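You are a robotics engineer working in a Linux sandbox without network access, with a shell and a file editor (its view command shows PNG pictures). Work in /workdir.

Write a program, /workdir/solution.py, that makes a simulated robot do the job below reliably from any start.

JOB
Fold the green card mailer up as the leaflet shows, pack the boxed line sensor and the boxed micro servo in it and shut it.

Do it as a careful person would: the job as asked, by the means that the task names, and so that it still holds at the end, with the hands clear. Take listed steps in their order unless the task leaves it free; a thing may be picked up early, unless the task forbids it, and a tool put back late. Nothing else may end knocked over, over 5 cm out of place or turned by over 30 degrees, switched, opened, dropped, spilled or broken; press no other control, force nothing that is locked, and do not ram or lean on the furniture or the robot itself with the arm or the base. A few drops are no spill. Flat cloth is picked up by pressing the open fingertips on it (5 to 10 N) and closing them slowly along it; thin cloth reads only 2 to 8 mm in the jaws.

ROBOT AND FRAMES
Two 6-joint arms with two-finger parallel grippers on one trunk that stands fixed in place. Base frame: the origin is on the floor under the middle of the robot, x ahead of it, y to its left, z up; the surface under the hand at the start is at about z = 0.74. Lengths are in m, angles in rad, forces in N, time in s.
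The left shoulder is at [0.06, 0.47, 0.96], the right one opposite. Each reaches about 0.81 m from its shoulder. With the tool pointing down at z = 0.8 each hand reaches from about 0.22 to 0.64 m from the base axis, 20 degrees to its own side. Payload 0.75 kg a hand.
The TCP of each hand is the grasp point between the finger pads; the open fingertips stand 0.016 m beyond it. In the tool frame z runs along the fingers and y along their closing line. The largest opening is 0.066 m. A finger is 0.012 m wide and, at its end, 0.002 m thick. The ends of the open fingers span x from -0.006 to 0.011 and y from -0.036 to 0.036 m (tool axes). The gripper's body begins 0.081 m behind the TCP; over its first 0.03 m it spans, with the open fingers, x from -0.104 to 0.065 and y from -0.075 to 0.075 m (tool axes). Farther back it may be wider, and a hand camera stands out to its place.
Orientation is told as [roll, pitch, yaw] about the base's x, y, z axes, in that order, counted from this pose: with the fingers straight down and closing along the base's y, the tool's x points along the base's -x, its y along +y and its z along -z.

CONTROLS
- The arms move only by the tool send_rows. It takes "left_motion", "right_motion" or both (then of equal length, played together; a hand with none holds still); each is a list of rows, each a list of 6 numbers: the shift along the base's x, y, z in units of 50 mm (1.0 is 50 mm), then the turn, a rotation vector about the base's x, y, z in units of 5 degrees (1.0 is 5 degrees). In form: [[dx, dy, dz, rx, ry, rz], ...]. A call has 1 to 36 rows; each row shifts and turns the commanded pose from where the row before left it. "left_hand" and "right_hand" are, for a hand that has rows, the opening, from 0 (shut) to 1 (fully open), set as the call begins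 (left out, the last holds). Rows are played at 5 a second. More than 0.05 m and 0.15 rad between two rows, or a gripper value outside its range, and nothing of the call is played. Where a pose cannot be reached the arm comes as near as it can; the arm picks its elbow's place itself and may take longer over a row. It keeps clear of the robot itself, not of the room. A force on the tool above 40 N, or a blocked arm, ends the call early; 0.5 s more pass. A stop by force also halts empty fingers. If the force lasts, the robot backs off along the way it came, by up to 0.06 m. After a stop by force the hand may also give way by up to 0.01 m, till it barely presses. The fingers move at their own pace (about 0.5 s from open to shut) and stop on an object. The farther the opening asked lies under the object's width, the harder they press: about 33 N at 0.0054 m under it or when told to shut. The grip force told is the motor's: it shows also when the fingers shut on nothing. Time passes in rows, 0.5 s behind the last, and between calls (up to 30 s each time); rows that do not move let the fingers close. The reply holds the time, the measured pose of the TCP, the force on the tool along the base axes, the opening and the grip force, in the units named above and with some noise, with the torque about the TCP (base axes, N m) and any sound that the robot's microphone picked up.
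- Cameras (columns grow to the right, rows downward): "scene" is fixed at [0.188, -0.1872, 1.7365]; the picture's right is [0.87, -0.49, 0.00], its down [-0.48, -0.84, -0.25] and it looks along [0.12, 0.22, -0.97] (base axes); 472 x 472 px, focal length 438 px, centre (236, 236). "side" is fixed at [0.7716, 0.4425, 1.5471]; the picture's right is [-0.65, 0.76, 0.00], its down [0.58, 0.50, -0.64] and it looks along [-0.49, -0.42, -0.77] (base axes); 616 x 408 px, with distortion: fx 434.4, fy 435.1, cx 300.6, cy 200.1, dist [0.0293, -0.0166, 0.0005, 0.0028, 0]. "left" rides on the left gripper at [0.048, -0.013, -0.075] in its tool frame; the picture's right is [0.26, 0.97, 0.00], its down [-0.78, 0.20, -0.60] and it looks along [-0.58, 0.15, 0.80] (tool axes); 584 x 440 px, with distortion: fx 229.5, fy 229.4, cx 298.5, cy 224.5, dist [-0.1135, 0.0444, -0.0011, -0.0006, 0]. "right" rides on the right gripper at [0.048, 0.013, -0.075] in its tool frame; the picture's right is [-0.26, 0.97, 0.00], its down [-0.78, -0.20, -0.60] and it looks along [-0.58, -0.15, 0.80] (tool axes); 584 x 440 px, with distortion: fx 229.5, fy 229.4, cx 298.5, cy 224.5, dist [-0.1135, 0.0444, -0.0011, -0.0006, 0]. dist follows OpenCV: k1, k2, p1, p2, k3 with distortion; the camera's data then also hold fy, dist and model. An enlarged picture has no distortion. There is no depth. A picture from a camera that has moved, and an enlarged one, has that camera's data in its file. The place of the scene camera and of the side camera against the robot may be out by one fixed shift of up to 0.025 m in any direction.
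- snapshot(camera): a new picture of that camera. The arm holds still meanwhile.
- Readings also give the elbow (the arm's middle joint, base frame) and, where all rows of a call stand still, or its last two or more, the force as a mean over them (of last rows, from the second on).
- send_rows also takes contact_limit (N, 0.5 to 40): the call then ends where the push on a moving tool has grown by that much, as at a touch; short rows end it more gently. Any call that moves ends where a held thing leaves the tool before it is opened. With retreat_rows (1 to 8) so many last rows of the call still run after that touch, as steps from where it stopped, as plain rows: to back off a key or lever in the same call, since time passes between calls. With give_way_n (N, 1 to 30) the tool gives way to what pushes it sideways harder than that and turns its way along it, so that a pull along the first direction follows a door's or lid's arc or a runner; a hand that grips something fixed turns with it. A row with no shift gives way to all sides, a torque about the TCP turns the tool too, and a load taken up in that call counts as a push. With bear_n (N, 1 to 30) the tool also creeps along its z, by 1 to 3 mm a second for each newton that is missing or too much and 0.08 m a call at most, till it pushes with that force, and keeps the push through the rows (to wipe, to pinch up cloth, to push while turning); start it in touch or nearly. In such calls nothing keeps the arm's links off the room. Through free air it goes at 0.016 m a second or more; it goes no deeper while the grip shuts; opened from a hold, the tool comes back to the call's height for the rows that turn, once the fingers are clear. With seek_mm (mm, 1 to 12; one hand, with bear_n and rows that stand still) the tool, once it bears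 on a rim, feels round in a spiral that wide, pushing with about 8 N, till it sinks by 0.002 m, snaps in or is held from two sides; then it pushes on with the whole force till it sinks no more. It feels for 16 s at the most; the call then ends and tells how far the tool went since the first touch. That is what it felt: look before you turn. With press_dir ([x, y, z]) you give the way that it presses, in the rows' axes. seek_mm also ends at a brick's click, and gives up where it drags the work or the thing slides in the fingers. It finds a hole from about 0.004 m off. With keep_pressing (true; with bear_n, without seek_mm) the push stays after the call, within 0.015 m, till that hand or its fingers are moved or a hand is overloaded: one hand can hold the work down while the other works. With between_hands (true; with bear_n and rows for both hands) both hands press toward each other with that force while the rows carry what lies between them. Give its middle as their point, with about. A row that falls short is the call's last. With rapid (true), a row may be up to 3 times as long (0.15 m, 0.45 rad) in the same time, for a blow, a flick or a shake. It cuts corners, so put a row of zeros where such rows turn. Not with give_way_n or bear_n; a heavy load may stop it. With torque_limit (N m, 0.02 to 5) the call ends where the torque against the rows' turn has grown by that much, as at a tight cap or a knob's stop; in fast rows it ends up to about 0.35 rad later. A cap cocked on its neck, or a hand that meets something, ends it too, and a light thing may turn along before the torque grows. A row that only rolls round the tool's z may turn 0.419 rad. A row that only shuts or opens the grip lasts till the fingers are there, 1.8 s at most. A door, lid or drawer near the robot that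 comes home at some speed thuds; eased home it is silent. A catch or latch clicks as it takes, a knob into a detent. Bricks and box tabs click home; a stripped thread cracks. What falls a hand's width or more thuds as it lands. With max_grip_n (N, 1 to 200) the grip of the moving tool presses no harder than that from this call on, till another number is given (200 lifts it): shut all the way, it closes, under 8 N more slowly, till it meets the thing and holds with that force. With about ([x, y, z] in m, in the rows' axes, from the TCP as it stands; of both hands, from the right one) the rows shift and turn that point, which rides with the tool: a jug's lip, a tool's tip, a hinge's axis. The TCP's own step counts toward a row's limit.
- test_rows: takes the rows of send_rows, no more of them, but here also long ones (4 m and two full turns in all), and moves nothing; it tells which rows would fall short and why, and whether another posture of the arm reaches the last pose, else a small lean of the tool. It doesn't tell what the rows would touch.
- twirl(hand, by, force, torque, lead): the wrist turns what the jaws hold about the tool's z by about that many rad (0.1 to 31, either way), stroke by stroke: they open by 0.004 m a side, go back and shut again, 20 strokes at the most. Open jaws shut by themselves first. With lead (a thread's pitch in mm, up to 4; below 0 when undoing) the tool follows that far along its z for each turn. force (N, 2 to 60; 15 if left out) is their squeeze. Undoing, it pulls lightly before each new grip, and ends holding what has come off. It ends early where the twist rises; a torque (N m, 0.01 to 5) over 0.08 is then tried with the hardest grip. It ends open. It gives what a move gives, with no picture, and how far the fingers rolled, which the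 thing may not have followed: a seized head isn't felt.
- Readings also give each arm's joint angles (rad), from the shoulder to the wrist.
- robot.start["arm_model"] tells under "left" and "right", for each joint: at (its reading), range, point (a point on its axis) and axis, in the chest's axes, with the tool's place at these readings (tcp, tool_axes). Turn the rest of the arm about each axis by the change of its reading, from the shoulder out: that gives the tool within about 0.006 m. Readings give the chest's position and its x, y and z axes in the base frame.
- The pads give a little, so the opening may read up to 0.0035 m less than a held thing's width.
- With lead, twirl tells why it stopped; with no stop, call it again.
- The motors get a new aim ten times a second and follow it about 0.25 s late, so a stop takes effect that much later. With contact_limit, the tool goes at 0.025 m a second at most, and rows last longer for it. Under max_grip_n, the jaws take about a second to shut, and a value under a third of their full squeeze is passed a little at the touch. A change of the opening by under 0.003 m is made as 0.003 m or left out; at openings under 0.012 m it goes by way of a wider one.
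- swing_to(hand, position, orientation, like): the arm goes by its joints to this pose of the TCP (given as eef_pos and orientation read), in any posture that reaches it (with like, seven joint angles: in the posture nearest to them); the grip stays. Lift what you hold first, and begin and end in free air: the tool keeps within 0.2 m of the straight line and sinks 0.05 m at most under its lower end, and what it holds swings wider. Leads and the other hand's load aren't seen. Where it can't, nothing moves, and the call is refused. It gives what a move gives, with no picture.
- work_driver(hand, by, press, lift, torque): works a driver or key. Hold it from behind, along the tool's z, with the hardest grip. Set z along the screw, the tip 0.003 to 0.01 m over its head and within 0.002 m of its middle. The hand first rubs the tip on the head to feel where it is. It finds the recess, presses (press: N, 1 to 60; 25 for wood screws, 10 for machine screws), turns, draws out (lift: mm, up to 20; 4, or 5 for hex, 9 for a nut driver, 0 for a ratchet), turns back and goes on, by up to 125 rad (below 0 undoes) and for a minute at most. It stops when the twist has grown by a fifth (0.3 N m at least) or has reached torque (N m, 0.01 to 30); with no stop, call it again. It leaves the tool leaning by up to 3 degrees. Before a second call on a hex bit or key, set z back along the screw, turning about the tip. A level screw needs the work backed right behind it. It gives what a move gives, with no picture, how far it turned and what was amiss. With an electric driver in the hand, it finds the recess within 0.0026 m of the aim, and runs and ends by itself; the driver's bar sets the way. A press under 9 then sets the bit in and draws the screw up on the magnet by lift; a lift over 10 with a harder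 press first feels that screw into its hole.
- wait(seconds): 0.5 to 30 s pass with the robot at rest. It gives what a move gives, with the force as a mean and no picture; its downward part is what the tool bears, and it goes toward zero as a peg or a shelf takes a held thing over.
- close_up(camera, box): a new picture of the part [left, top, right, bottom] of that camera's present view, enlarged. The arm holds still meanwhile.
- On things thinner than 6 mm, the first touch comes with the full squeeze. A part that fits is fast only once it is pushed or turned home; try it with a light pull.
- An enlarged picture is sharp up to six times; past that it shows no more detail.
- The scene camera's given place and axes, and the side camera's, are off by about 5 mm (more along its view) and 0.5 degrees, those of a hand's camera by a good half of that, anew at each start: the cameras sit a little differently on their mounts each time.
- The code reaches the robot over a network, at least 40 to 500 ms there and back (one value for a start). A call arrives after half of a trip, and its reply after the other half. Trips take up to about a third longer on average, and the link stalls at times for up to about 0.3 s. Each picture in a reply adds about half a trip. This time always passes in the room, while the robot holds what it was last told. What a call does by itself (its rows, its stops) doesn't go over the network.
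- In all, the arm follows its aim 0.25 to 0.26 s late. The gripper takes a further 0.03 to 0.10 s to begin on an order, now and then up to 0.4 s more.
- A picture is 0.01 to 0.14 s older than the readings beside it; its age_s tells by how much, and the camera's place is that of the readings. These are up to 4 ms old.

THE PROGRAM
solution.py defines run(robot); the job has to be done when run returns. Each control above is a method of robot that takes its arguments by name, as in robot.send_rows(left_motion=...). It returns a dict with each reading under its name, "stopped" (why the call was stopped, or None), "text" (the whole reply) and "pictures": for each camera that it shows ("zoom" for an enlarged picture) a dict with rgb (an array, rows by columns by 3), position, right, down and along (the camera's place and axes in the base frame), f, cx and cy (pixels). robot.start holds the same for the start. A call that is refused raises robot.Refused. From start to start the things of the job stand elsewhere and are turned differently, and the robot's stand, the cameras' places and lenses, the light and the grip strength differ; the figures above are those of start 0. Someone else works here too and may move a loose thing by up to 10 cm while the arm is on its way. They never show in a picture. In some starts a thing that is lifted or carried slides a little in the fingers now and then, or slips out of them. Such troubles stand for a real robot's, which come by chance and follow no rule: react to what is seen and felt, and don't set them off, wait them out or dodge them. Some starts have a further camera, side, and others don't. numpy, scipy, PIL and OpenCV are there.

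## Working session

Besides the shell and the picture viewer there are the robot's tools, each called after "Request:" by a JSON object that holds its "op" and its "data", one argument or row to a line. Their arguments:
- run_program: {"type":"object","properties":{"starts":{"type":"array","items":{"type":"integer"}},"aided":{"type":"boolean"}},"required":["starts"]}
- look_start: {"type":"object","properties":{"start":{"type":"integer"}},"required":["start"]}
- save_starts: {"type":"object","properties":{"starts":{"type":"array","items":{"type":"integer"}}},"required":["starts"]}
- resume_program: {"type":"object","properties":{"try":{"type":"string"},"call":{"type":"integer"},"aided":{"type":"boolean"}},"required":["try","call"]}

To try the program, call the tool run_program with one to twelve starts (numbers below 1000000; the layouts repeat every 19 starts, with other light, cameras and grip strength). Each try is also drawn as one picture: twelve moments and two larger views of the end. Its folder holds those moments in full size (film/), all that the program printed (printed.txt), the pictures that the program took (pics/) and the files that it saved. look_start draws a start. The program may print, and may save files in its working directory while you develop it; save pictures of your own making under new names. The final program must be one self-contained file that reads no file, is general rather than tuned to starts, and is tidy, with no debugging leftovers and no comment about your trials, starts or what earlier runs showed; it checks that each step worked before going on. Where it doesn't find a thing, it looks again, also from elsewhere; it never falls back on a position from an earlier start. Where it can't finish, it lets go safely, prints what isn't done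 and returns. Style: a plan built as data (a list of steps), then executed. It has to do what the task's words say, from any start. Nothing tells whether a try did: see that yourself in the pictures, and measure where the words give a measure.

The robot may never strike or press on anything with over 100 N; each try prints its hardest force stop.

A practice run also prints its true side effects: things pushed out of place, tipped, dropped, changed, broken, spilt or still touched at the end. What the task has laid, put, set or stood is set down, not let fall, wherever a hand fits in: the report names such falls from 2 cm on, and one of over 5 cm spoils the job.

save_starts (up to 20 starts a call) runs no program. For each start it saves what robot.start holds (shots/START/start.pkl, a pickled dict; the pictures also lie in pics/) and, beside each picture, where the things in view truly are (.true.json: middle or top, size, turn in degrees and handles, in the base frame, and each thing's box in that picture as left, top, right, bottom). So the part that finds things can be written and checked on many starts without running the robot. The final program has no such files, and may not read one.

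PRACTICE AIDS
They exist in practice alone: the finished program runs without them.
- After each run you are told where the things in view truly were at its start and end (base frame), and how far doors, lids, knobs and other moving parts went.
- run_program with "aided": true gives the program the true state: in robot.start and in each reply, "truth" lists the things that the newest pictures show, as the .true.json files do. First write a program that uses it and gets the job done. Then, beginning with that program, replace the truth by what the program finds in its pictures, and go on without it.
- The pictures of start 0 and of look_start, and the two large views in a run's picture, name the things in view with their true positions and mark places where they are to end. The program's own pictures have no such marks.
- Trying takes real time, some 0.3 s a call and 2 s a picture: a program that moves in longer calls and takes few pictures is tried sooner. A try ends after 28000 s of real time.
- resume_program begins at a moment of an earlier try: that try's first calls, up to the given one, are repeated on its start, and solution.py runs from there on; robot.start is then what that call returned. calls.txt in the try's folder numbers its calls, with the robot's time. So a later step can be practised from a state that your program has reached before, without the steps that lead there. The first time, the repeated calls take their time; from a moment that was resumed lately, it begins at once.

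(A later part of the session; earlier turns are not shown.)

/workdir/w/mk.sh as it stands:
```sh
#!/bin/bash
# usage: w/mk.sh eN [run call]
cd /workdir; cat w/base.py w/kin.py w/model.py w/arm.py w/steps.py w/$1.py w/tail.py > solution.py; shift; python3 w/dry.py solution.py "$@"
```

```bash
cd /workdir; cat f/dev.py; cat f/mk.sh; wc f/*.py
```

```text
# ======== development wrapper (not part of the final program)
import os, pickle, glob, sys, json, time as _time
SHORT={'front':'F','back':'B','lid':'lid','tuck':'tk'}
for _s in HANDS:
    for _a,_b in(('outer','o'),('top','t'),('inner','i'),('front ear','fe'),('back ear','be'),('wing','w')): SHORT[f'{_s} {_a}']=_s[0].upper()+_b
TRUE={'fold':{},'pose':None,'parts':{}}
def _truth(r):
    for t in r.get('truth',[]):
        n=t['name'].replace('green card mailer','').strip()
        if 'now' in t: TRUE['fold'][n.replace(' wall top',' top').replace(' wall','').replace('lid wing','wing').replace(' flap','')]=t['now']
        elif n=='': TRUE['pose']=np.array([t['centre'][0]*1e3,t['centre'][1]*1e3,(t['yaw']+270)%360-180]); TRUE['tilt']=t['tilt']
        elif 'boxed' in n: TRUE['parts'][n]=np.array([t['centre'][0]*1e3,t['centre'][1]*1e3,t['yaw'],t['centre'][2]*1e3-740])
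def _f(v,n=0): return '['+' '.join(f'{x:.{n}f}' for x in np.ravel(v))+']'
def _fold(f): return ' '.join(f'{SHORT[k]}{f[k]:.0f}' for k in CREASES if k in f and abs(f[k])>2.5)
def log(*a):
    with open('log.txt','a') as f: print(*a,file=f)
class Spy:
    def __init__(s,r): s.r=r; s.start=r.start; s.Refused=r.Refused; s.t=r.start['time_s']; _truth(r.start); s.pics=[]; s.text=''
    def __getattr__(s,n):
        def call(**k):
            r=getattr(s.r,n)(**k); _truth(r); s.t=r.get('time_s',s.t)
            if n=='close_up': s.pics=s.pics[-2:]+[r['pictures']['zoom']['rgb']]
            else: s.text+=' '.join(l for l in r['text'].split('\n') if not l.startswith(('stops so','time_s','left_','right_','left joints','right joints','chest','taken')))[:150]; s.last=r
            return r
        return call
def _wrap(cls,name,after):
    old=getattr(cls,name)
    def new(s,*a,**k):
        try: r=old(s,*a,**k)
        except Exception as e: after(s,a,k,e); raise
        after(s,a,k,r); return r
    setattr(cls,name,new)
def _moved(rig,a,k,r):
    fr=sys._getframe(2)
    while fr.f_code.co_name in('move','approach','new','make_up'): fr=fr.f_back
    o=f'  {rig.robot.t:.0f} {fr.f_code.co_name}:{fr.f_lineno}'
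    for h in a[0] if isinstance(a[0],dict) else []:
        arm=rig.arms[h]; tip=arm.pose()[0]; e=tip-tip_pose(h,arm.target())[0]
        if JOB.pose is not None: tip=np.r_[JOB.to_mailer_frame(tip)[:2],tip[2]]
        o+=f" {h[0]}{_f(tip)}e{_f(e)}F{_f(rig.robot.last[h+'_wrist_force'])}g{arm.gap:.0f}"
    if TRUE['pose'] is not None: o+=f" M{_f(TRUE['pose'])}{'/%d'%TRUE['tilt'] if TRUE['tilt'] else ''} "+_fold({k:v for k,v in TRUE['fold'].items() if abs(v-LASTF.get(k,0))>2.5})
    log(o,rig.robot.text); rig.robot.text=''
LASTF={}
def _surveyed(job,a,k,r):
    sp=job.rig.robot; o=f"{sp.t:.1f} SURVEY {_f(job.pose,1)} q{r if isinstance(r,float) else 0:.2f} {_fold(job.fold)}"
    if TRUE['pose'] is not None:
        o+=f" | dpose{_f(job.pose-TRUE['pose'],1)} "+' '.join(f'{SHORT[k]}:{v:.0f}/{job.fold[k]:.0f}' for k,v in TRUE['fold'].items() if abs(v-job.fold[k])>4)
    log(o); LASTF.update(TRUE['fold'])
    pickle.dump({'views':[(tuple(v.camera),cv2.imencode('.png',p)[1]) for v,p in zip(job.views,sp.pics)],'true':TRUE,'before':BEFORE,'outcomes':a,'pose':job.pose,'fold':job.fold},open(f'survey_{sp.t:06.1f}.pkl','wb'))
    BEFORE.update(pose=job.pose.copy(),fold=dict(job.fold))
    if isinstance(r,Exception) and not HYBRID: return
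    if HYBRID and TRUE['pose'] is not None:
        job.fold.update({k:v for k,v in TRUE['fold'].items() if abs(v-job.fold[k])>4})
def _save(job,a,k,r):
    sp=job.rig.robot
    d={k:v for k,v in job.__dict__.items() if k not in('rig','views','parts','packed')}
    pickle.dump({'job':d,'parts':{p.name:v for p,v in job.parts.items()},'packed':[p.name for p in job.packed],'scene':tuple(job.rig.scene),'arms':{h:a.__dict__ for h,a in job.rig.arms.items()},'true':TRUE,'shapes':job.rig.shapes,'lenses':{k:tuple(v) for k,v in job.rig.lenses.items()},'mounts':job.rig.mounts},open(f'state_{sp.t:06.1f}.pkl','wb'))
    if job.packed: log('   packed',{p.name[6:]:_f(job.to_mailer_frame(job.parts[p])) for p in job.packed})
BEFORE={}
_tl=Job.to_lookout
def _to_lookout(s,*a): TRUE['fold'].clear(); _tl(s,*a)
Job.to_lookout=_to_lookout
_wrap(Rig,'move',_moved); _wrap(Rig,'wait',_moved); _wrap(Job,'survey',_surveyed); _wrap(Job,'check_contents',_save)
_wrap(Job,'calibrate',lambda j,a,k,r:log('CAL',_f(j.pose,1),TRUE['pose'],*[_f(x.errors*([1e3]*6+[1]*3+[1e3]*3)) for x in j.rig.arms.values()],r or ''))
_wrap(Job,'follow',lambda j,a,k,r:log('FOLLOW',_f(j.pose,1),TRUE['pose'],r or ''))
_wrap(Job,'sight_with',lambda j,a,k,r:r or log('   no sight',a))
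_wrap(Job,'locate',lambda j,a,k,r:log('LOCATE',a[0].name,r if isinstance(r,Exception) else _f(r),TRUE['parts'].get(a[0].name)))
_Site=Site.__init__
def _site(s,job,hand,attempt):
    _Site(s,job,hand,attempt); st=sys._getframe(1).f_locals.get('step')
    if st:
        log('STEP',st.name,attempt)
        if STOP and STOP in st.name: raise SystemExit
Site.__init__=_site
_print=print
def print(*a,**k):
    _print(*a,**k)
    if not k: log('PRINT',*a)
_run=run; _Job=Job.__init__
def run(robot):
    global JOB
    sp=Spy(robot)
    def init(s,r):
        global JOB
        JOB=s
        if sp.t<1: return _Job(s,r)
        fs=[f for f in glob.glob(f"/workdir/runs/{RESUME}_start{os.getcwd().split('start')[1].split('_')[0]}/state_*.pkl") if abs(float(f[-10:-4])-sp.t)<4]; d=pickle.load(open(fs[0],'rb'))
        s.rig=Rig.__new__(Rig); s.rig.robot=r; s.rig.scene=Camera(*d['scene']); s.rig.shapes=d['shapes']; s.rig.lenses={k:Camera(*v) for k,v in d['lenses'].items()}; s.rig.mounts=d['mounts']; s.rig.clicks=0; s.rig.arms={}
        for h in HANDS: s.rig.arms[h]=Arm.__new__(Arm); s.rig.arms[h].__dict__.update(d['arms'][h])
        s.__dict__.update(d['job']); P={p.name:p for p in(SERVO,SENSOR)}; s.parts={P[k]:v for k,v in d['parts'].items()}; s.packed={P[k] for k in d['packed']}; TRUE.update(d['true']); s.views=[]
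        s.calibrate=lambda:None; loc=s.locate; n=[0]
        def locate(p):
            n[0]+=1
            if n[0]>2: return loc(p)
        s.locate=locate; sv=s.survey
        def survey(*a):
            sv(*a)
            if not a: s.check_contents()
        s.survey=survey
    Job.__init__=init
    try: _run(sp)
    except SystemExit: pass
    print('t',sp.t,{k:v for k,v in JOB.tries.items() if v>1})
#!/bin/bash
# f/mk.sh            -> final program;   f/mk.sh dev [HYBRID] [STOP] [RESUME run]
cd /workdir/f; cat a_base.py b_model.py c_vision.py d_motion.py e_job.py g_moves.py h_plan.py > ../solution.py
if [ "$1" = dev ]; then cat dev.py >> ../solution.py; printf "HYBRID=${2:-0}\nSTOP='$3'\nRESUME='$4'\n" >> ../solution.py; fi
python3 -m py_compile ../solution.py && wc -l ../solution.py
   143    775   5460 f/a_base.py
   116    684   5390 f/b_model.py
   293   1884  15452 f/c_vision.py
   191   1120   9970 f/d_motion.py
   105    443   6316 f/dev.py
    64    333   5051 f/dry.py
   245   1426  12913 f/e_job.py
     3     13    260 f/ed.py
   516   3951  29383 f/g_moves.py
   143    760   6540 f/h_plan.py
    36    137   1784 f/margins.py
    21     80   1356 f/t_cal.py
    34    148   2923 f/t_look.py
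  1910  11754 102798 total
```

```bash
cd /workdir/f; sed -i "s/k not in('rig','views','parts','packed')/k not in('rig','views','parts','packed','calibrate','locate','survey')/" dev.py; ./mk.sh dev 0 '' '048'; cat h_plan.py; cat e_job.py
```

```text
1755 ../solution.py
# ---------------------------------------------------------------------------------------------------- the plan

Step = namedtuple('Step', 'name hand action done stand outcomes tries', defaults=[None, [], 3])

# Where the mailer has to lie for both arms to reach: the least and the greatest x, y and yaw.
NEAR = np.array([(330, -6, -1), (358, 24, 10)])
CRANK = np.array([(340, -15, -2), (368, 30, 10)])
NEARER = np.array([(320, -15, -1), (362, 30, 12)])
AHEAD = np.array([(380, -20, -5), (406, 20, 5)])
TRAY = np.array([(374, -24, -5), (406, 24, 5)])
LID = np.array([(364, -18, -5), (399, 18, 5)])


def bent(crease, least):
    return lambda job: job.fold[crease] >= least


def either(*conditions):
    return lambda job: any(condition(job) for condition in conditions)


def every(*conditions):
    return lambda job: all(condition(job) for condition in conditions)


def locked(side):
    return lambda job: side_rolled(job.fold, side)


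def raised(side):
    return every(bent(f'{side} outer', 14), lambda job: job.fold[f'{side} top'] + job.fold[f'{side} inner'] > 12)


def out_of_the_way(part):
    return either(lambda job: part in job.packed or abs(job.parts.get(part, 0 * Z)[1]) > 315, every(*map(raised, HANDS)))


def lid_within(degrees):
    return lambda job: job.lid_gap() <= degrees


def tried(name, times):
    return lambda job: job.tries[name] >= times


def side_wall_steps(side):
    """A wall whose tabs did not click when it was pressed is squeezed anew."""
    roll, press = f'roll the {side} side wall over', f"click the {side} wall's tabs home"

    def folded(outer, top, inner):
        return {f'{side} outer': outer, f'{side} top': top, f'{side} inner': inner, 'back': 88}

    def clicked(job):
        return job.clicked(side)

    return [Step(roll, side, roll_side, either(clicked, every(locked(side), lambda job: job.tries[roll] > job.tries[press])),
                 TRAY, [folded(90, 78, 101), folded(52, 48, 62), folded(48, 42, 10)], 5),
            Step(press, side, seat_tabs, clicked, TRAY, [folded(90, 78, 101), folded(52, 48, 62)], 5)]


EARS = [(side, end) for side in HANDS for end in ('back', 'front')]
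EARS_BEGUN = either(*[bent(f'{side} {end} ear', 45) for side, end in EARS], *map(locked, HANDS))
PLAN = [
    *[Step(f'set the {part.name} aside', 'left', partial(set_aside, part), out_of_the_way(part), tries=4)
      for part in (SENSOR, SERVO)],
    Step('raise a wing', 'left', raise_wing, either(bent('left wing', 37), bent('back', 35)), NEAR,
         [{'left wing': 45}], 6),
    Step('crease the front and back walls', 'left', crease_walls, bent('back', 35), CRANK,
         [{'front': 25, 'back': 54, 'left wing': 5}]),
    Step('stand the back wall up', 'left', set_back_wall,
         either(every(bent('back', 76), tried('stand the back wall up', 1)), bent('front', 60)), NEARER,
         [{'back': 92, 'left back ear': -30, 'right back ear': -30}]),
    Step('stand the front wall up', 'left', set_front_wall, either(bent('front', 86), EARS_BEGUN), AHEAD,
         [{'front': 90, 'left front ear': -14, 'right front ear': -14}], 5),
    *[Step(f'turn the {side} {end} ear in', side, partial(set_ear, end), either(bent(f'{side} {end} ear', 79), raised(side)),
           TRAY, [{f'{side} {end} ear': 90}], 4) for side, end in EARS],
    Step('straighten the front wall', 'left', nudge_front_wall,
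         either(bent('front', 85), every(*map(locked, HANDS)), tried('straighten the front wall', 3),
                every(bent('front', 83), tried('straighten the front wall', 1))), TRAY, [{'front': 87}]),
    *[Step(f'raise the {side} side wall', side, raise_side, raised(side), TRAY,
           [{f'{side} outer': outer, f'{side} top': top, f'{side} inner': 2} for outer, top in ((47, 21), (21, 46))], 4)
      for side in HANDS],
    *side_wall_steps('left'),
    *side_wall_steps('right'),
    *[Step(f'pack the {part.name}', 'left', partial(pack, part), lambda job, part=part: part in job.packed, TRAY, tries=5)
      for part in (SERVO, SENSOR)],
    *[Step(f'turn the {side} wing in', side, set_wing, either(bent(f'{side} wing', 82), lid_within(60)), TRAY, [{f'{side} wing': 89}])
      for side in HANDS],
    Step('crease the tuck flap', None, crease_tuck, either(bent('tuck', 28), lid_within(60)), LID, [{'tuck': 40}]),
    Step('shut the lid', None, shut_lid, lid_within(22), LID, [{'lid': 90, 'tuck': 88}, {'lid': 50, 'tuck': 70}]),
    Step('press the lid home', None, press_lid,
         either(lid_within(7), every(lid_within(10), tried('press the lid home', 2))), None, [{'lid': 90}]),
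]


def square_up(job, stand, strictly):
    """Bring the mailer to where both arms can do the next step. Tells whether it had to be moved."""
    if (abs(job.pose - stand.mean(0)) <= np.ptp(stand, axis=0) * (0.36 if strictly else 0.5)).all():
        return False
    job.tries['square the mailer up'] += 1
    if job.tries['square the mailer up'] > 20:
        raise GiveUp('the mailer does not stay where it is put')
    (carry_tray if job.fold['front'] > 70 else drag_blank)(job, stand.mean(0))
    return True


def execute(job, plan):
    """Carry out the first step that is not done, look at the result, and so on."""
    while step := next((step for step in plan if not step.done(job)), None):
        outcomes, clicks = [], job.rig.clicks
        try:
            attempt = job.tries[step.name]
            if step.stand is None or not square_up(job, step.stand, strictly=attempt > 0):
                if attempt >= step.tries:
                    raise GiveUp(f'could not {step.name}')
                job.tries[step.name] += 1
                outcomes = step.outcomes
                step.action(Site(job, step.hand, attempt))
        except Setback as reason:
            print(f'Setback while trying to {step.name}: {reason}')
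            job.withdraw()
        job.clicks[step.hand] += job.rig.clicks - clicks
        job.survey(*outcomes)
        job.check_contents()


def run(robot):
    job = Job(robot)
    try:
        job.calibrate()
        for part in (SENSOR, SERVO):
            job.locate(part)
        job.survey()
        execute(job, PLAN)
        print('The mailer is folded, packed and shut.')
    except (GiveUp, Setback, robot.Refused) as reason:
        print(f'Stopping: {reason}.')
        print('Not done:', '; '.join(step.name for step in PLAN if not step.done(job)))
        try:
            job.withdraw()
            job.to_lookout()
        except (Setback, robot.Refused):
            print('The hands could not be drawn back fully.')
# ---------------------------------------------------------------------------------------------------- the job's state

FLAT = dict.fromkeys(CREASES, 0.0)
WIDE_OPEN = dict.fromkeys(HANDS, FULL_GAP)
LOOKOUT = ((335, 310, 210), leaning(0, 0, 0))
OTHER_LOOKOUT = ((290, 270, 260), leaning(8, -6, 25))
PART_LOOKOUTS = [((290, 300, 190), leaning(14, 0, 90)), ((330, 150, 240), leaning(12, -8, 110)),
                 ((390, 390, 200), leaning(16, 0, 70))]
SIGHTING_POSES = [((380, 190, 130), leaning(0, 12, 30)), ((420, 130, 90), leaning(-25, 20, 75)),
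                  ((480, 130, 70), leaning(0, 14, 90)), ((450, 190, 60), leaning(-15, 48, 30)),
                  ((350, 110, 60), leaning(0, 35, 0)), ((390, 110, 60), leaning(-14, 17, 270)),
                  ((390, 210, 70), leaning(-4, 12, 280)), ((350, 170, 150), leaning(-10, 25, 200)),
                  ((400, 150, 120), leaning(-10, 50, 90)), ((335, 240, 210), leaning(0, 0, 0))]
LOCKED_WALL = {'outer': 89.5, 'top': 84, 'inner': 95, 'front ear': 90, 'back ear': 90}
ARM_SPREAD = np.array([0.03, 0.015, 0.015, 0.06, 0.04, 0.08] + [3] * 3 + [0.005] * 3)
Sight = namedtuple('Sight', 'hand joints nominal camera pivot weight')


class Job:
    """What is known about the mailer and the parts, and the means of finding it out."""

    def __init__(self, robot):
        self.rig = Rig(robot)
        self.pose, self.fold = None, dict(FLAT)
        self.views = []
        self.parts = {}
        self.packed = set()
        self.clicks = Counter()
        self.tries = Counter()

    def clicked(self, side):
        """Whether both tabs of a side wall have been heard to go home."""
        return self.clicks[side] >= 2

    def limits(self):
        """The play left to the creases that the locked side walls hold."""
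        limits = {f'{side} {name}': (angle, angle) for side in filter(self.clicked, HANDS)
                  for name, angle in LOCKED_WALL.items()}
        return {**limits, 'front': (82, 92), 'back': (82, 92)} if all(map(self.clicked, HANDS)) else limits

    def lid_gap(self):
        """By how many degrees the lid stands open."""
        return 180 - self.fold['back'] - self.fold['lid']

    def to_lookout(self, lookout=LOOKOUT):
        self.rig.move(both(lookout), 220, WIDE_OPEN, rest=1, by_joints=True)

    def to_work_frame(self, points):
        return np.asarray(points, float) @ turn(Z, self.pose[2]).T + (*self.pose[:2], 0)

    def to_mailer_frame(self, pose):
        return np.r_[(turn(Z, -self.pose[2]) @ (*(pose - self.pose)[:2], 0))[:2], pose[2] - self.pose[2]]

    def find_blank(self):
        """The flat blank in the scene camera, with the hands first in one place and then in another."""
        for lookout in (LOOKOUT, OTHER_LOOKOUT, LOOKOUT):
            self.to_lookout(lookout)
            tracker = Tracker([self.rig.look('scene')], (0, 0, 0), FLAT)
            tracker.search()
            self.pose = tracker.pose
            view = self.rig.look('scene', self.surroundings(40))
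            sight = sight_blank(view, self.pose, np.array([25, 25, 20, 0.01, 0.01, 0.1]))
            if sight:
                return sight[0]
        raise GiveUp('the flat mailer is nowhere to be seen')

    def calibrate(self):
        """Find the errors of both arms and of all cameras from pictures of the flat blank."""
        for _ in range(3):
            before = self.find_blank()
            guess, sights = self.pose, []
            for waypoint in SIGHTING_POSES:
                paths = both(waypoint)
                shift = np.clip(guess[1] + 0.8 * guess[2], -70, 100) * V
                self.rig.move({hand: [path[0]._replace(tip=path[0].tip + shift)] for hand, path in paths.items()}, 220,
                              rest=1, by_joints=True)
                sights += filter(None, map(self.sight_with, HANDS))
                self.adjust(sights, guess)
            view = self.rig.look('scene', self.surroundings(40))
            after = sight_blank(view, guess, np.array([25, 25, 20, 0.01, 0.01, 0.1]))
            enough = min(Counter(sight.hand for sight in sights)[hand] for hand in HANDS) >= 5
            if enough and after and np.abs(after[0].across(CORNERS) - before.across(CORNERS)).max() < 3:
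                scene = after[0].from_mailer((0, 0, -self.pose[2]))
                self.rig.scene = self.rig.scene._replace(eye=scene.eye + (*self.pose[:2], 0), axes=scene.axes)
                return
        raise GiveUp('the arms could not be measured against the mailer')

    def sight_with(self, hand):
        arm, picture = self.rig.arms[hand], self.rig.shoot(hand)
        nominal = Camera.of(picture)
        tracker = Tracker([View(arm.camera(nominal, arm.joints, arm.errors), picture['rgb'])], self.pose, FLAT)
        tracker.slide(8)
        sight = sight_blank(tracker.views[0], tracker.pose, np.array([20, 20, 20, 0.08, 0.08, 0.08]))
        if sight:
            covariance = 2 * sight[2] + np.diag([0.25] * 3 + [0.0015] * 3) ** 2
            return Sight(hand, arm.joints, nominal, *sight[:2], np.linalg.inv(np.linalg.cholesky(covariance)))

    def adjust(self, sights, guess):
        """The blank's pose and the arms' errors that best explain the sights."""
        def misfit(x):
            rows = [np.zeros(1)]
            for hand, joints, nominal, seen, pivot, weight in sights:
                errors = x[3:15] if hand == 'left' else x[15:]
                camera = self.rig.arms[hand].camera(nominal, joints, errors).from_mailer(guess + x[:3])
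                twist = camera.axes @ seen.axes.T
                rows.append(weight @ np.r_[camera.eye - pivot - twist @ (seen.eye - pivot), rotvec(twist)])
            return np.concatenate(rows)

        x = least_squares(misfit, np.r_[25, 25, 3, ARM_SPREAD, ARM_SPREAD], (1e4, 1e4, 10, 4, 3))[0]
        self.pose, self.rig.arms['left'].errors, self.rig.arms['right'].errors = guess + x[:3], x[3:15], x[15:]

    def surroundings(self, margin, *folds):
        corners = np.vstack([np.vstack(outlines(fold)) for fold in (self.fold, *folds)])
        return self.to_work_frame(np.vstack([corners + margin * way for way in (U, -U, V, -V)]))

    def survey(self, *outcomes):
        """Measure the mailer with the hands clear of it; outcomes tell how the creases just worked on may stand."""
        guesses = [{**self.fold, **outcome} for outcome in outcomes] + [self.fold]
        changed = [crease for crease in CREASES if any(crease in outcome for outcome in outcomes)]
        for lookout, narrow in ((LOOKOUT, True), (LOOKOUT, False), (OTHER_LOOKOUT, False)):
            self.to_lookout(lookout)
            points = self.surroundings(30, *guesses) if narrow else None
            self.views = [self.rig.look(name, points) for name in ('scene', *HANDS)]
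            fits = []
            for fold in guesses:
                tracker = Tracker(self.views, self.pose, fold, self.limits())
                if not narrow:
                    tracker.search()
                fits.append((tracker.fit(changed), tracker))
                if fits[-1][0] > 0.85:
                    break
            quality, tracker = max(fits, key=lambda fit: fit[0])
            if quality > 0.65:
                self.pose, self.fold = tracker.pose, tracker.fold
                return quality
        raise GiveUp('the mailer cannot be made out in the pictures')

    def follow(self, bends):
        """In the middle of a manoeuvre, with some creases bent about so: measure how far the mailer has slid."""
        fold = {**self.fold, **bends}
        points = self.surroundings(20, fold)
        tracker = Tracker([self.rig.look(name, points) for name in ('scene', *HANDS)], self.pose, fold)
        tracker.slide()
        tracker.refine((8, 5, 3), list(bends))
        if tracker.quality() < 0.5 or np.abs(tracker.pose - self.pose).max() > 30:
            raise Setback('the mailer has slid away')
        self.pose = tracker.pose

    def glance(self):
        """With the hands about to touch it: make sure that the mailer still lies where it did."""
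        tracker = Tracker([self.rig.look('scene', self.surroundings(20))], self.pose, self.fold)
        hits, misses = (count.sum() for count in tracker.tally())
        if misses > hits + 10:
            raise Setback('the mailer has been moved')

    def locate(self, part):
        """Find a part on the bench, looking from one place after another."""
        likely = 'left' if self.parts.get(part, (0, part.berth))[1] > 0 else 'right'
        for waypoint in PART_LOOKOUTS:
            for hand in (likely, OTHER[likely]):
                self.rig.move({hand: [mirrored(waypoint, hand)], OTHER[hand]: [mirrored(LOOKOUT, OTHER[hand])]}, 220,
                              WIDE_OPEN, rest=1, by_joints=True)
                for camera in (hand, 'scene'):
                    pose = find_part(self.rig.look(camera), part, (430, 260 * SIGN[hand]), 260, cell=2.5)
                    if pose is not None:
                        self.parts[part] = pose
                        return pose
        raise GiveUp(f'the {part.name} is nowhere to be seen')

    def check_contents(self):
        """While the finished tray stands open, note which parts lie in it."""
        if not all(map(self.clicked, HANDS)) or self.lid_gap() < 65:
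            return
        for part in (SERVO, SENSOR):
            self.packed.discard(part)
            for view in self.views:
                pose = find_part(view, part, self.pose, 75)
                if pose is not None and (np.abs(self.to_mailer_frame(pose)[:2]) < (35, 68)).all():
                    self.parts[part] = pose
                    self.packed.add(part)
                    break

    def lane(self):
        """The v of the strip of floor between the two packed parts."""
        return np.mean([self.to_mailer_frame(self.parts[part])[1] - np.sign(part.berth) * part.size[1] / 2
                        for part in self.packed])

    def withdraw(self):
        """Let go, and draw each hand back along its fingers, up, and out to its side."""
        paths, gaps = {}, {}
        for hand, arm in self.rig.arms.items():
            tip, axes = arm.pose()
            paths[hand] = [(tip, axes)] * 2
            if abs(tip[1]) < 280 or tip[2] < 120:
                back = tip - 80 * axes[:, 2]
                aside = np.array([min(tip[0], 440), max(SIGN[hand] * back[1], 200) * SIGN[hand], max(tip[2], 170)])
                paths[hand] = [(back if joints_for(hand, back, axes) is not None else tip + (-15, 30 * SIGN[hand], 40), axes),
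                               (aside, axes)]
            gaps[hand] = max(arm.gap + 12, 30) if arm.gap > 1 else 8
        self.rig.move({hand: [self.rig.arms[hand].pose()] for hand in HANDS}, 60, gaps, rest=3, max_grip_n=FULL_GRIP)
        self.rig.move(paths, 100)


class Site:
    """The mailer's frame for a manoeuvre. These are written with the left hand at work on the mailer's left side
    and the right hand holding; for the right hand the site mirrors them."""

    def __init__(self, job, hand, attempt):
        self.job, self.rig, self.attempt = job, job.rig, attempt
        self.hand = hand or ('left' if job.pose[1] > 0 else 'right')
        self.arm = job.rig.arms[self.hand]
        self.pinned_at = job.pose

    def bend(self, crease):
        return self.job.fold[crease if crease in PANELS else f'{self.hand} {crease}']

    def place(self, waypoint, hand):
        """The working hand follows the mailer when it slides; the holding hand keeps its place."""
        tip, axes, push = mirrored(waypoint, self.hand)
        x, y, yaw = self.job.pose if hand == self.hand else self.pinned_at
        heading = turn(Z, yaw)
        return Waypoint(heading @ tip + (x, y, 0), heading @ axes, heading @ push)

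    def holding_at(self):
        tip = self.rig.arms[OTHER[self.hand]].pose()[0] - (*self.pinned_at[:2], 0)
        return turn(Z, -self.pinned_at[2]) @ tip * (1, SIGN[self.hand], 1)

    def move(self, speed, work=(), hold=(), gap=None, hold_gap=None, **options):
        roles = ((self.hand, work, gap), (OTHER[self.hand], hold, hold_gap))
        self.rig.move({hand: [self.place(waypoint, hand) for waypoint in path] for hand, path, _ in roles if path}, speed,
                      {hand: width for hand, _, width in roles if width is not None}, **options)

    def approach(self, work=(), hold=(), gap=None, hold_gap=None):
        """Swing in from the lookout and check on the mailer once more."""
        self.move(200, work, hold, gap, hold_gap, by_joints=True)
        self.job.glance()

    def make_up(self, waypoint):
        """If the working hand has fallen short of a waypoint, aim that much beyond it."""
        aim = self.place(waypoint, self.hand)
        short = aim.tip - self.arm.pose()[0]
        if np.linalg.norm(short) > 1.5:
            self.rig.move({self.hand: [aim._replace(tip=aim.tip + short.clip(-12, 12))]}, 30, rest=1)
```

Request:
{"op": "resume_program", "data": {
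  "try": "048_start27",
  "call": 381,
  "aided": true
}}

```text
start 27: the program ran to its end; ended at 1125 s after 200 calls; force stops 0; side effects: none; picture: runs/051_start27/film.png
truly, at the start (base frame, m): green card mailer middle [0.338, 0.054, 0.741], turned -65.0 degrees; boxed line sensor middle [0.378, -0.289, 0.748], turned -98.0 degrees; green card mailer inside top [0.341, 0.056, 0.743], turned -65.0 degrees; boxed micro servo middle [0.392, 0.313, 0.748], turned -119.0 degrees; green card mailer left outer wall middle [0.285, 0.165, 0.741], turned to -0.0 degrees (shut 90.0, open 0.0); green card mailer left wall top middle [0.271, 0.195, 0.741], turned to 0.0 degrees (shut 90.0, open 0.0); green card mailer left back ear middle [0.363, 0.192, 0.741], turned to 0.0 degrees (shut 90.0, open 0.0); green card mailer left inner wall middle [0.257, 0.224, 0.741], turned to 0.0 degrees (shut 90.0, open 0.0); green card mailer left front ear middle [0.215, 0.121, 0.741], turned to -0.0 degrees (shut 90.0, open 0.0); green card mailer right front ear middle [0.312, -0.084, 0.741], turned to -0.0 degrees (shut 90.0, open 0.0); green card mailer back wall middle [0.413, 0.09, 0.741], turned to -0.0 degrees (shut 90.0, open 0.0); green card mailer left lid wing middle [0.444, 0.218, 0.741], turned to 0.0 degrees (shut 90.0, open 0.0); green card mailer front wall middle [0.263, 0.018, 0.741], turned to 0.0 degrees (shut 90.0, open 0.0); green card mailer right outer wall middle [0.39, -0.057, 0.741], turned to -0.0 degrees (shut 90.0, open 0.0); green card mailer right wall top middle [0.404, -0.087, 0.741], turned to 0.0 degrees (shut 90.0, open 0.0); green card mailer lid middle [0.487, 0.125, 0.741], turned to -0.0 degrees (shut 90.0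, open 0.0)
truly, at the end (base frame, m): green card mailer middle [0.386, 0.004, 0.741], turned -89.0 degrees; boxed line sensor middle [0.386, -0.032, 0.751], turned 3.0 degrees; green card mailer inside top [0.39, 0.004, 0.743], turned -89.0 degrees; boxed micro servo middle [0.381, 0.045, 0.751], turned -180.0 degrees; green card mailer left lid wing middle [0.407, 0.085, 0.849], turned to 93.1 degrees (shut 90.0, open 0.0); green card mailer right lid wing middle [0.411, -0.077, 0.849], turned to 92.6 degrees (shut 90.0, open 0.0); green card mailer left wall top middle [0.384, 0.094, 0.801], turned to 86.9 degrees (shut 90.0, open 0.0); green card mailer right wall top middle [0.388, -0.086, 0.801], turned to 82.2 degrees (shut 90.0, open 0.0); green card mailer left front ear middle [0.352, 0.093, 0.771], turned to 89.5 degrees (shut 90.0, open 0.0); green card mailer left outer wall middle [0.384, 0.097, 0.771], turned to 89.5 degrees (shut 90.0, open 0.0); green card mailer left inner wall middle [0.384, 0.09, 0.772], turned to 92.4 degrees (shut 90.0, open 0.0); green card mailer right front ear middle [0.356, -0.087, 0.771], turned to 89.6 degrees (shut 90.0, open 0.0); green card mailer right outer wall middle [0.388, -0.09, 0.771], turned to 89.6 degrees (shut 90.0, open 0.0); green card mailer right inner wall middle [0.388, -0.083, 0.772], turned to 97.0 degrees (shut 90.0, open 0.0); green card mailer right back ear middle [0.418, -0.086, 0.769], turned to 89.5 degrees (shut 90.0, open 0.0); green card mailer tuck flap middle [0.406, 0.004, 0.924], turned to 29.5 degrees (shut 90.0, open 0.0)
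truly, parts that move: green card mailer left outer wall turns from 90 (shut) to 0 (open) degrees: -0 at the start, -0 to 90.4 on the way, 89.5 at the end; green card mailer left wall top turns from 90 (shut) to 0 (open) degrees: 0 at the start, 0 to 87.8 on the way, 86.9 at the end; green card mailer left back ear turns from 90 (shut) to 0 (open) degrees: 0 at the start, 0 to 89.5 on the way, 89.5 at the end; green card mailer left inner wall turns from 90 (shut) to 0 (open) degrees: 0 at the start, 0 to 97.9 on the way, 92.4 at the end; green card mailer left front ear turns from 90 (shut) to 0 (open) degrees: -0 at the start, -0 to 90 on the way, 89.5 at the end; green card mailer right front ear turns from 90 (shut) to 0 (open) degrees: -0 at the start, -0 to 90.1 on the way, 89.6 at the end; green card mailer back wall turns from 90 (shut) to 0 (open) degrees: -0 at the start, -0 to 91.3 on the way, 91.3 at the end; green card mailer left lid wing turns from 90 (shut) to 0 (open) degrees: 0 at the start, 0 to 93.5 on the way, 93.1 at the end
Setback while trying to shut the lid: the tuck flap does not bend far enough
Setback while trying to shut the lid: the mailer has been moved
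Setback while trying to shut the lid: the tuck flap does not bend far enough
Setback while trying to shut the lid: the tuck flap does not bend far enough
Setback while trying to shut the lid: the mailer has been moved
Setback while trying to shut the lid: the mailer has been moved
Setback while trying to turn the right wing in: the mailer has been moved
Setback while trying to shut the lid: the mailer has been moved
Setback while trying to shut the lid: the mailer has been moved
Setback while trying to shut the lid: the mailer has been moved
Setback while trying to shut the lid: the mailer has been moved
Setback while trying to shut the lid: the mailer has been moved
Setback while trying to shut the lid: the mailer has been moved
Stopping: could not shut the lid.
Not done: shut the lid; press the lid home
t 1124.6 {'square the mailer up': 15, 'crease the tuck flap': 2, 'shut the lid': 3}
```

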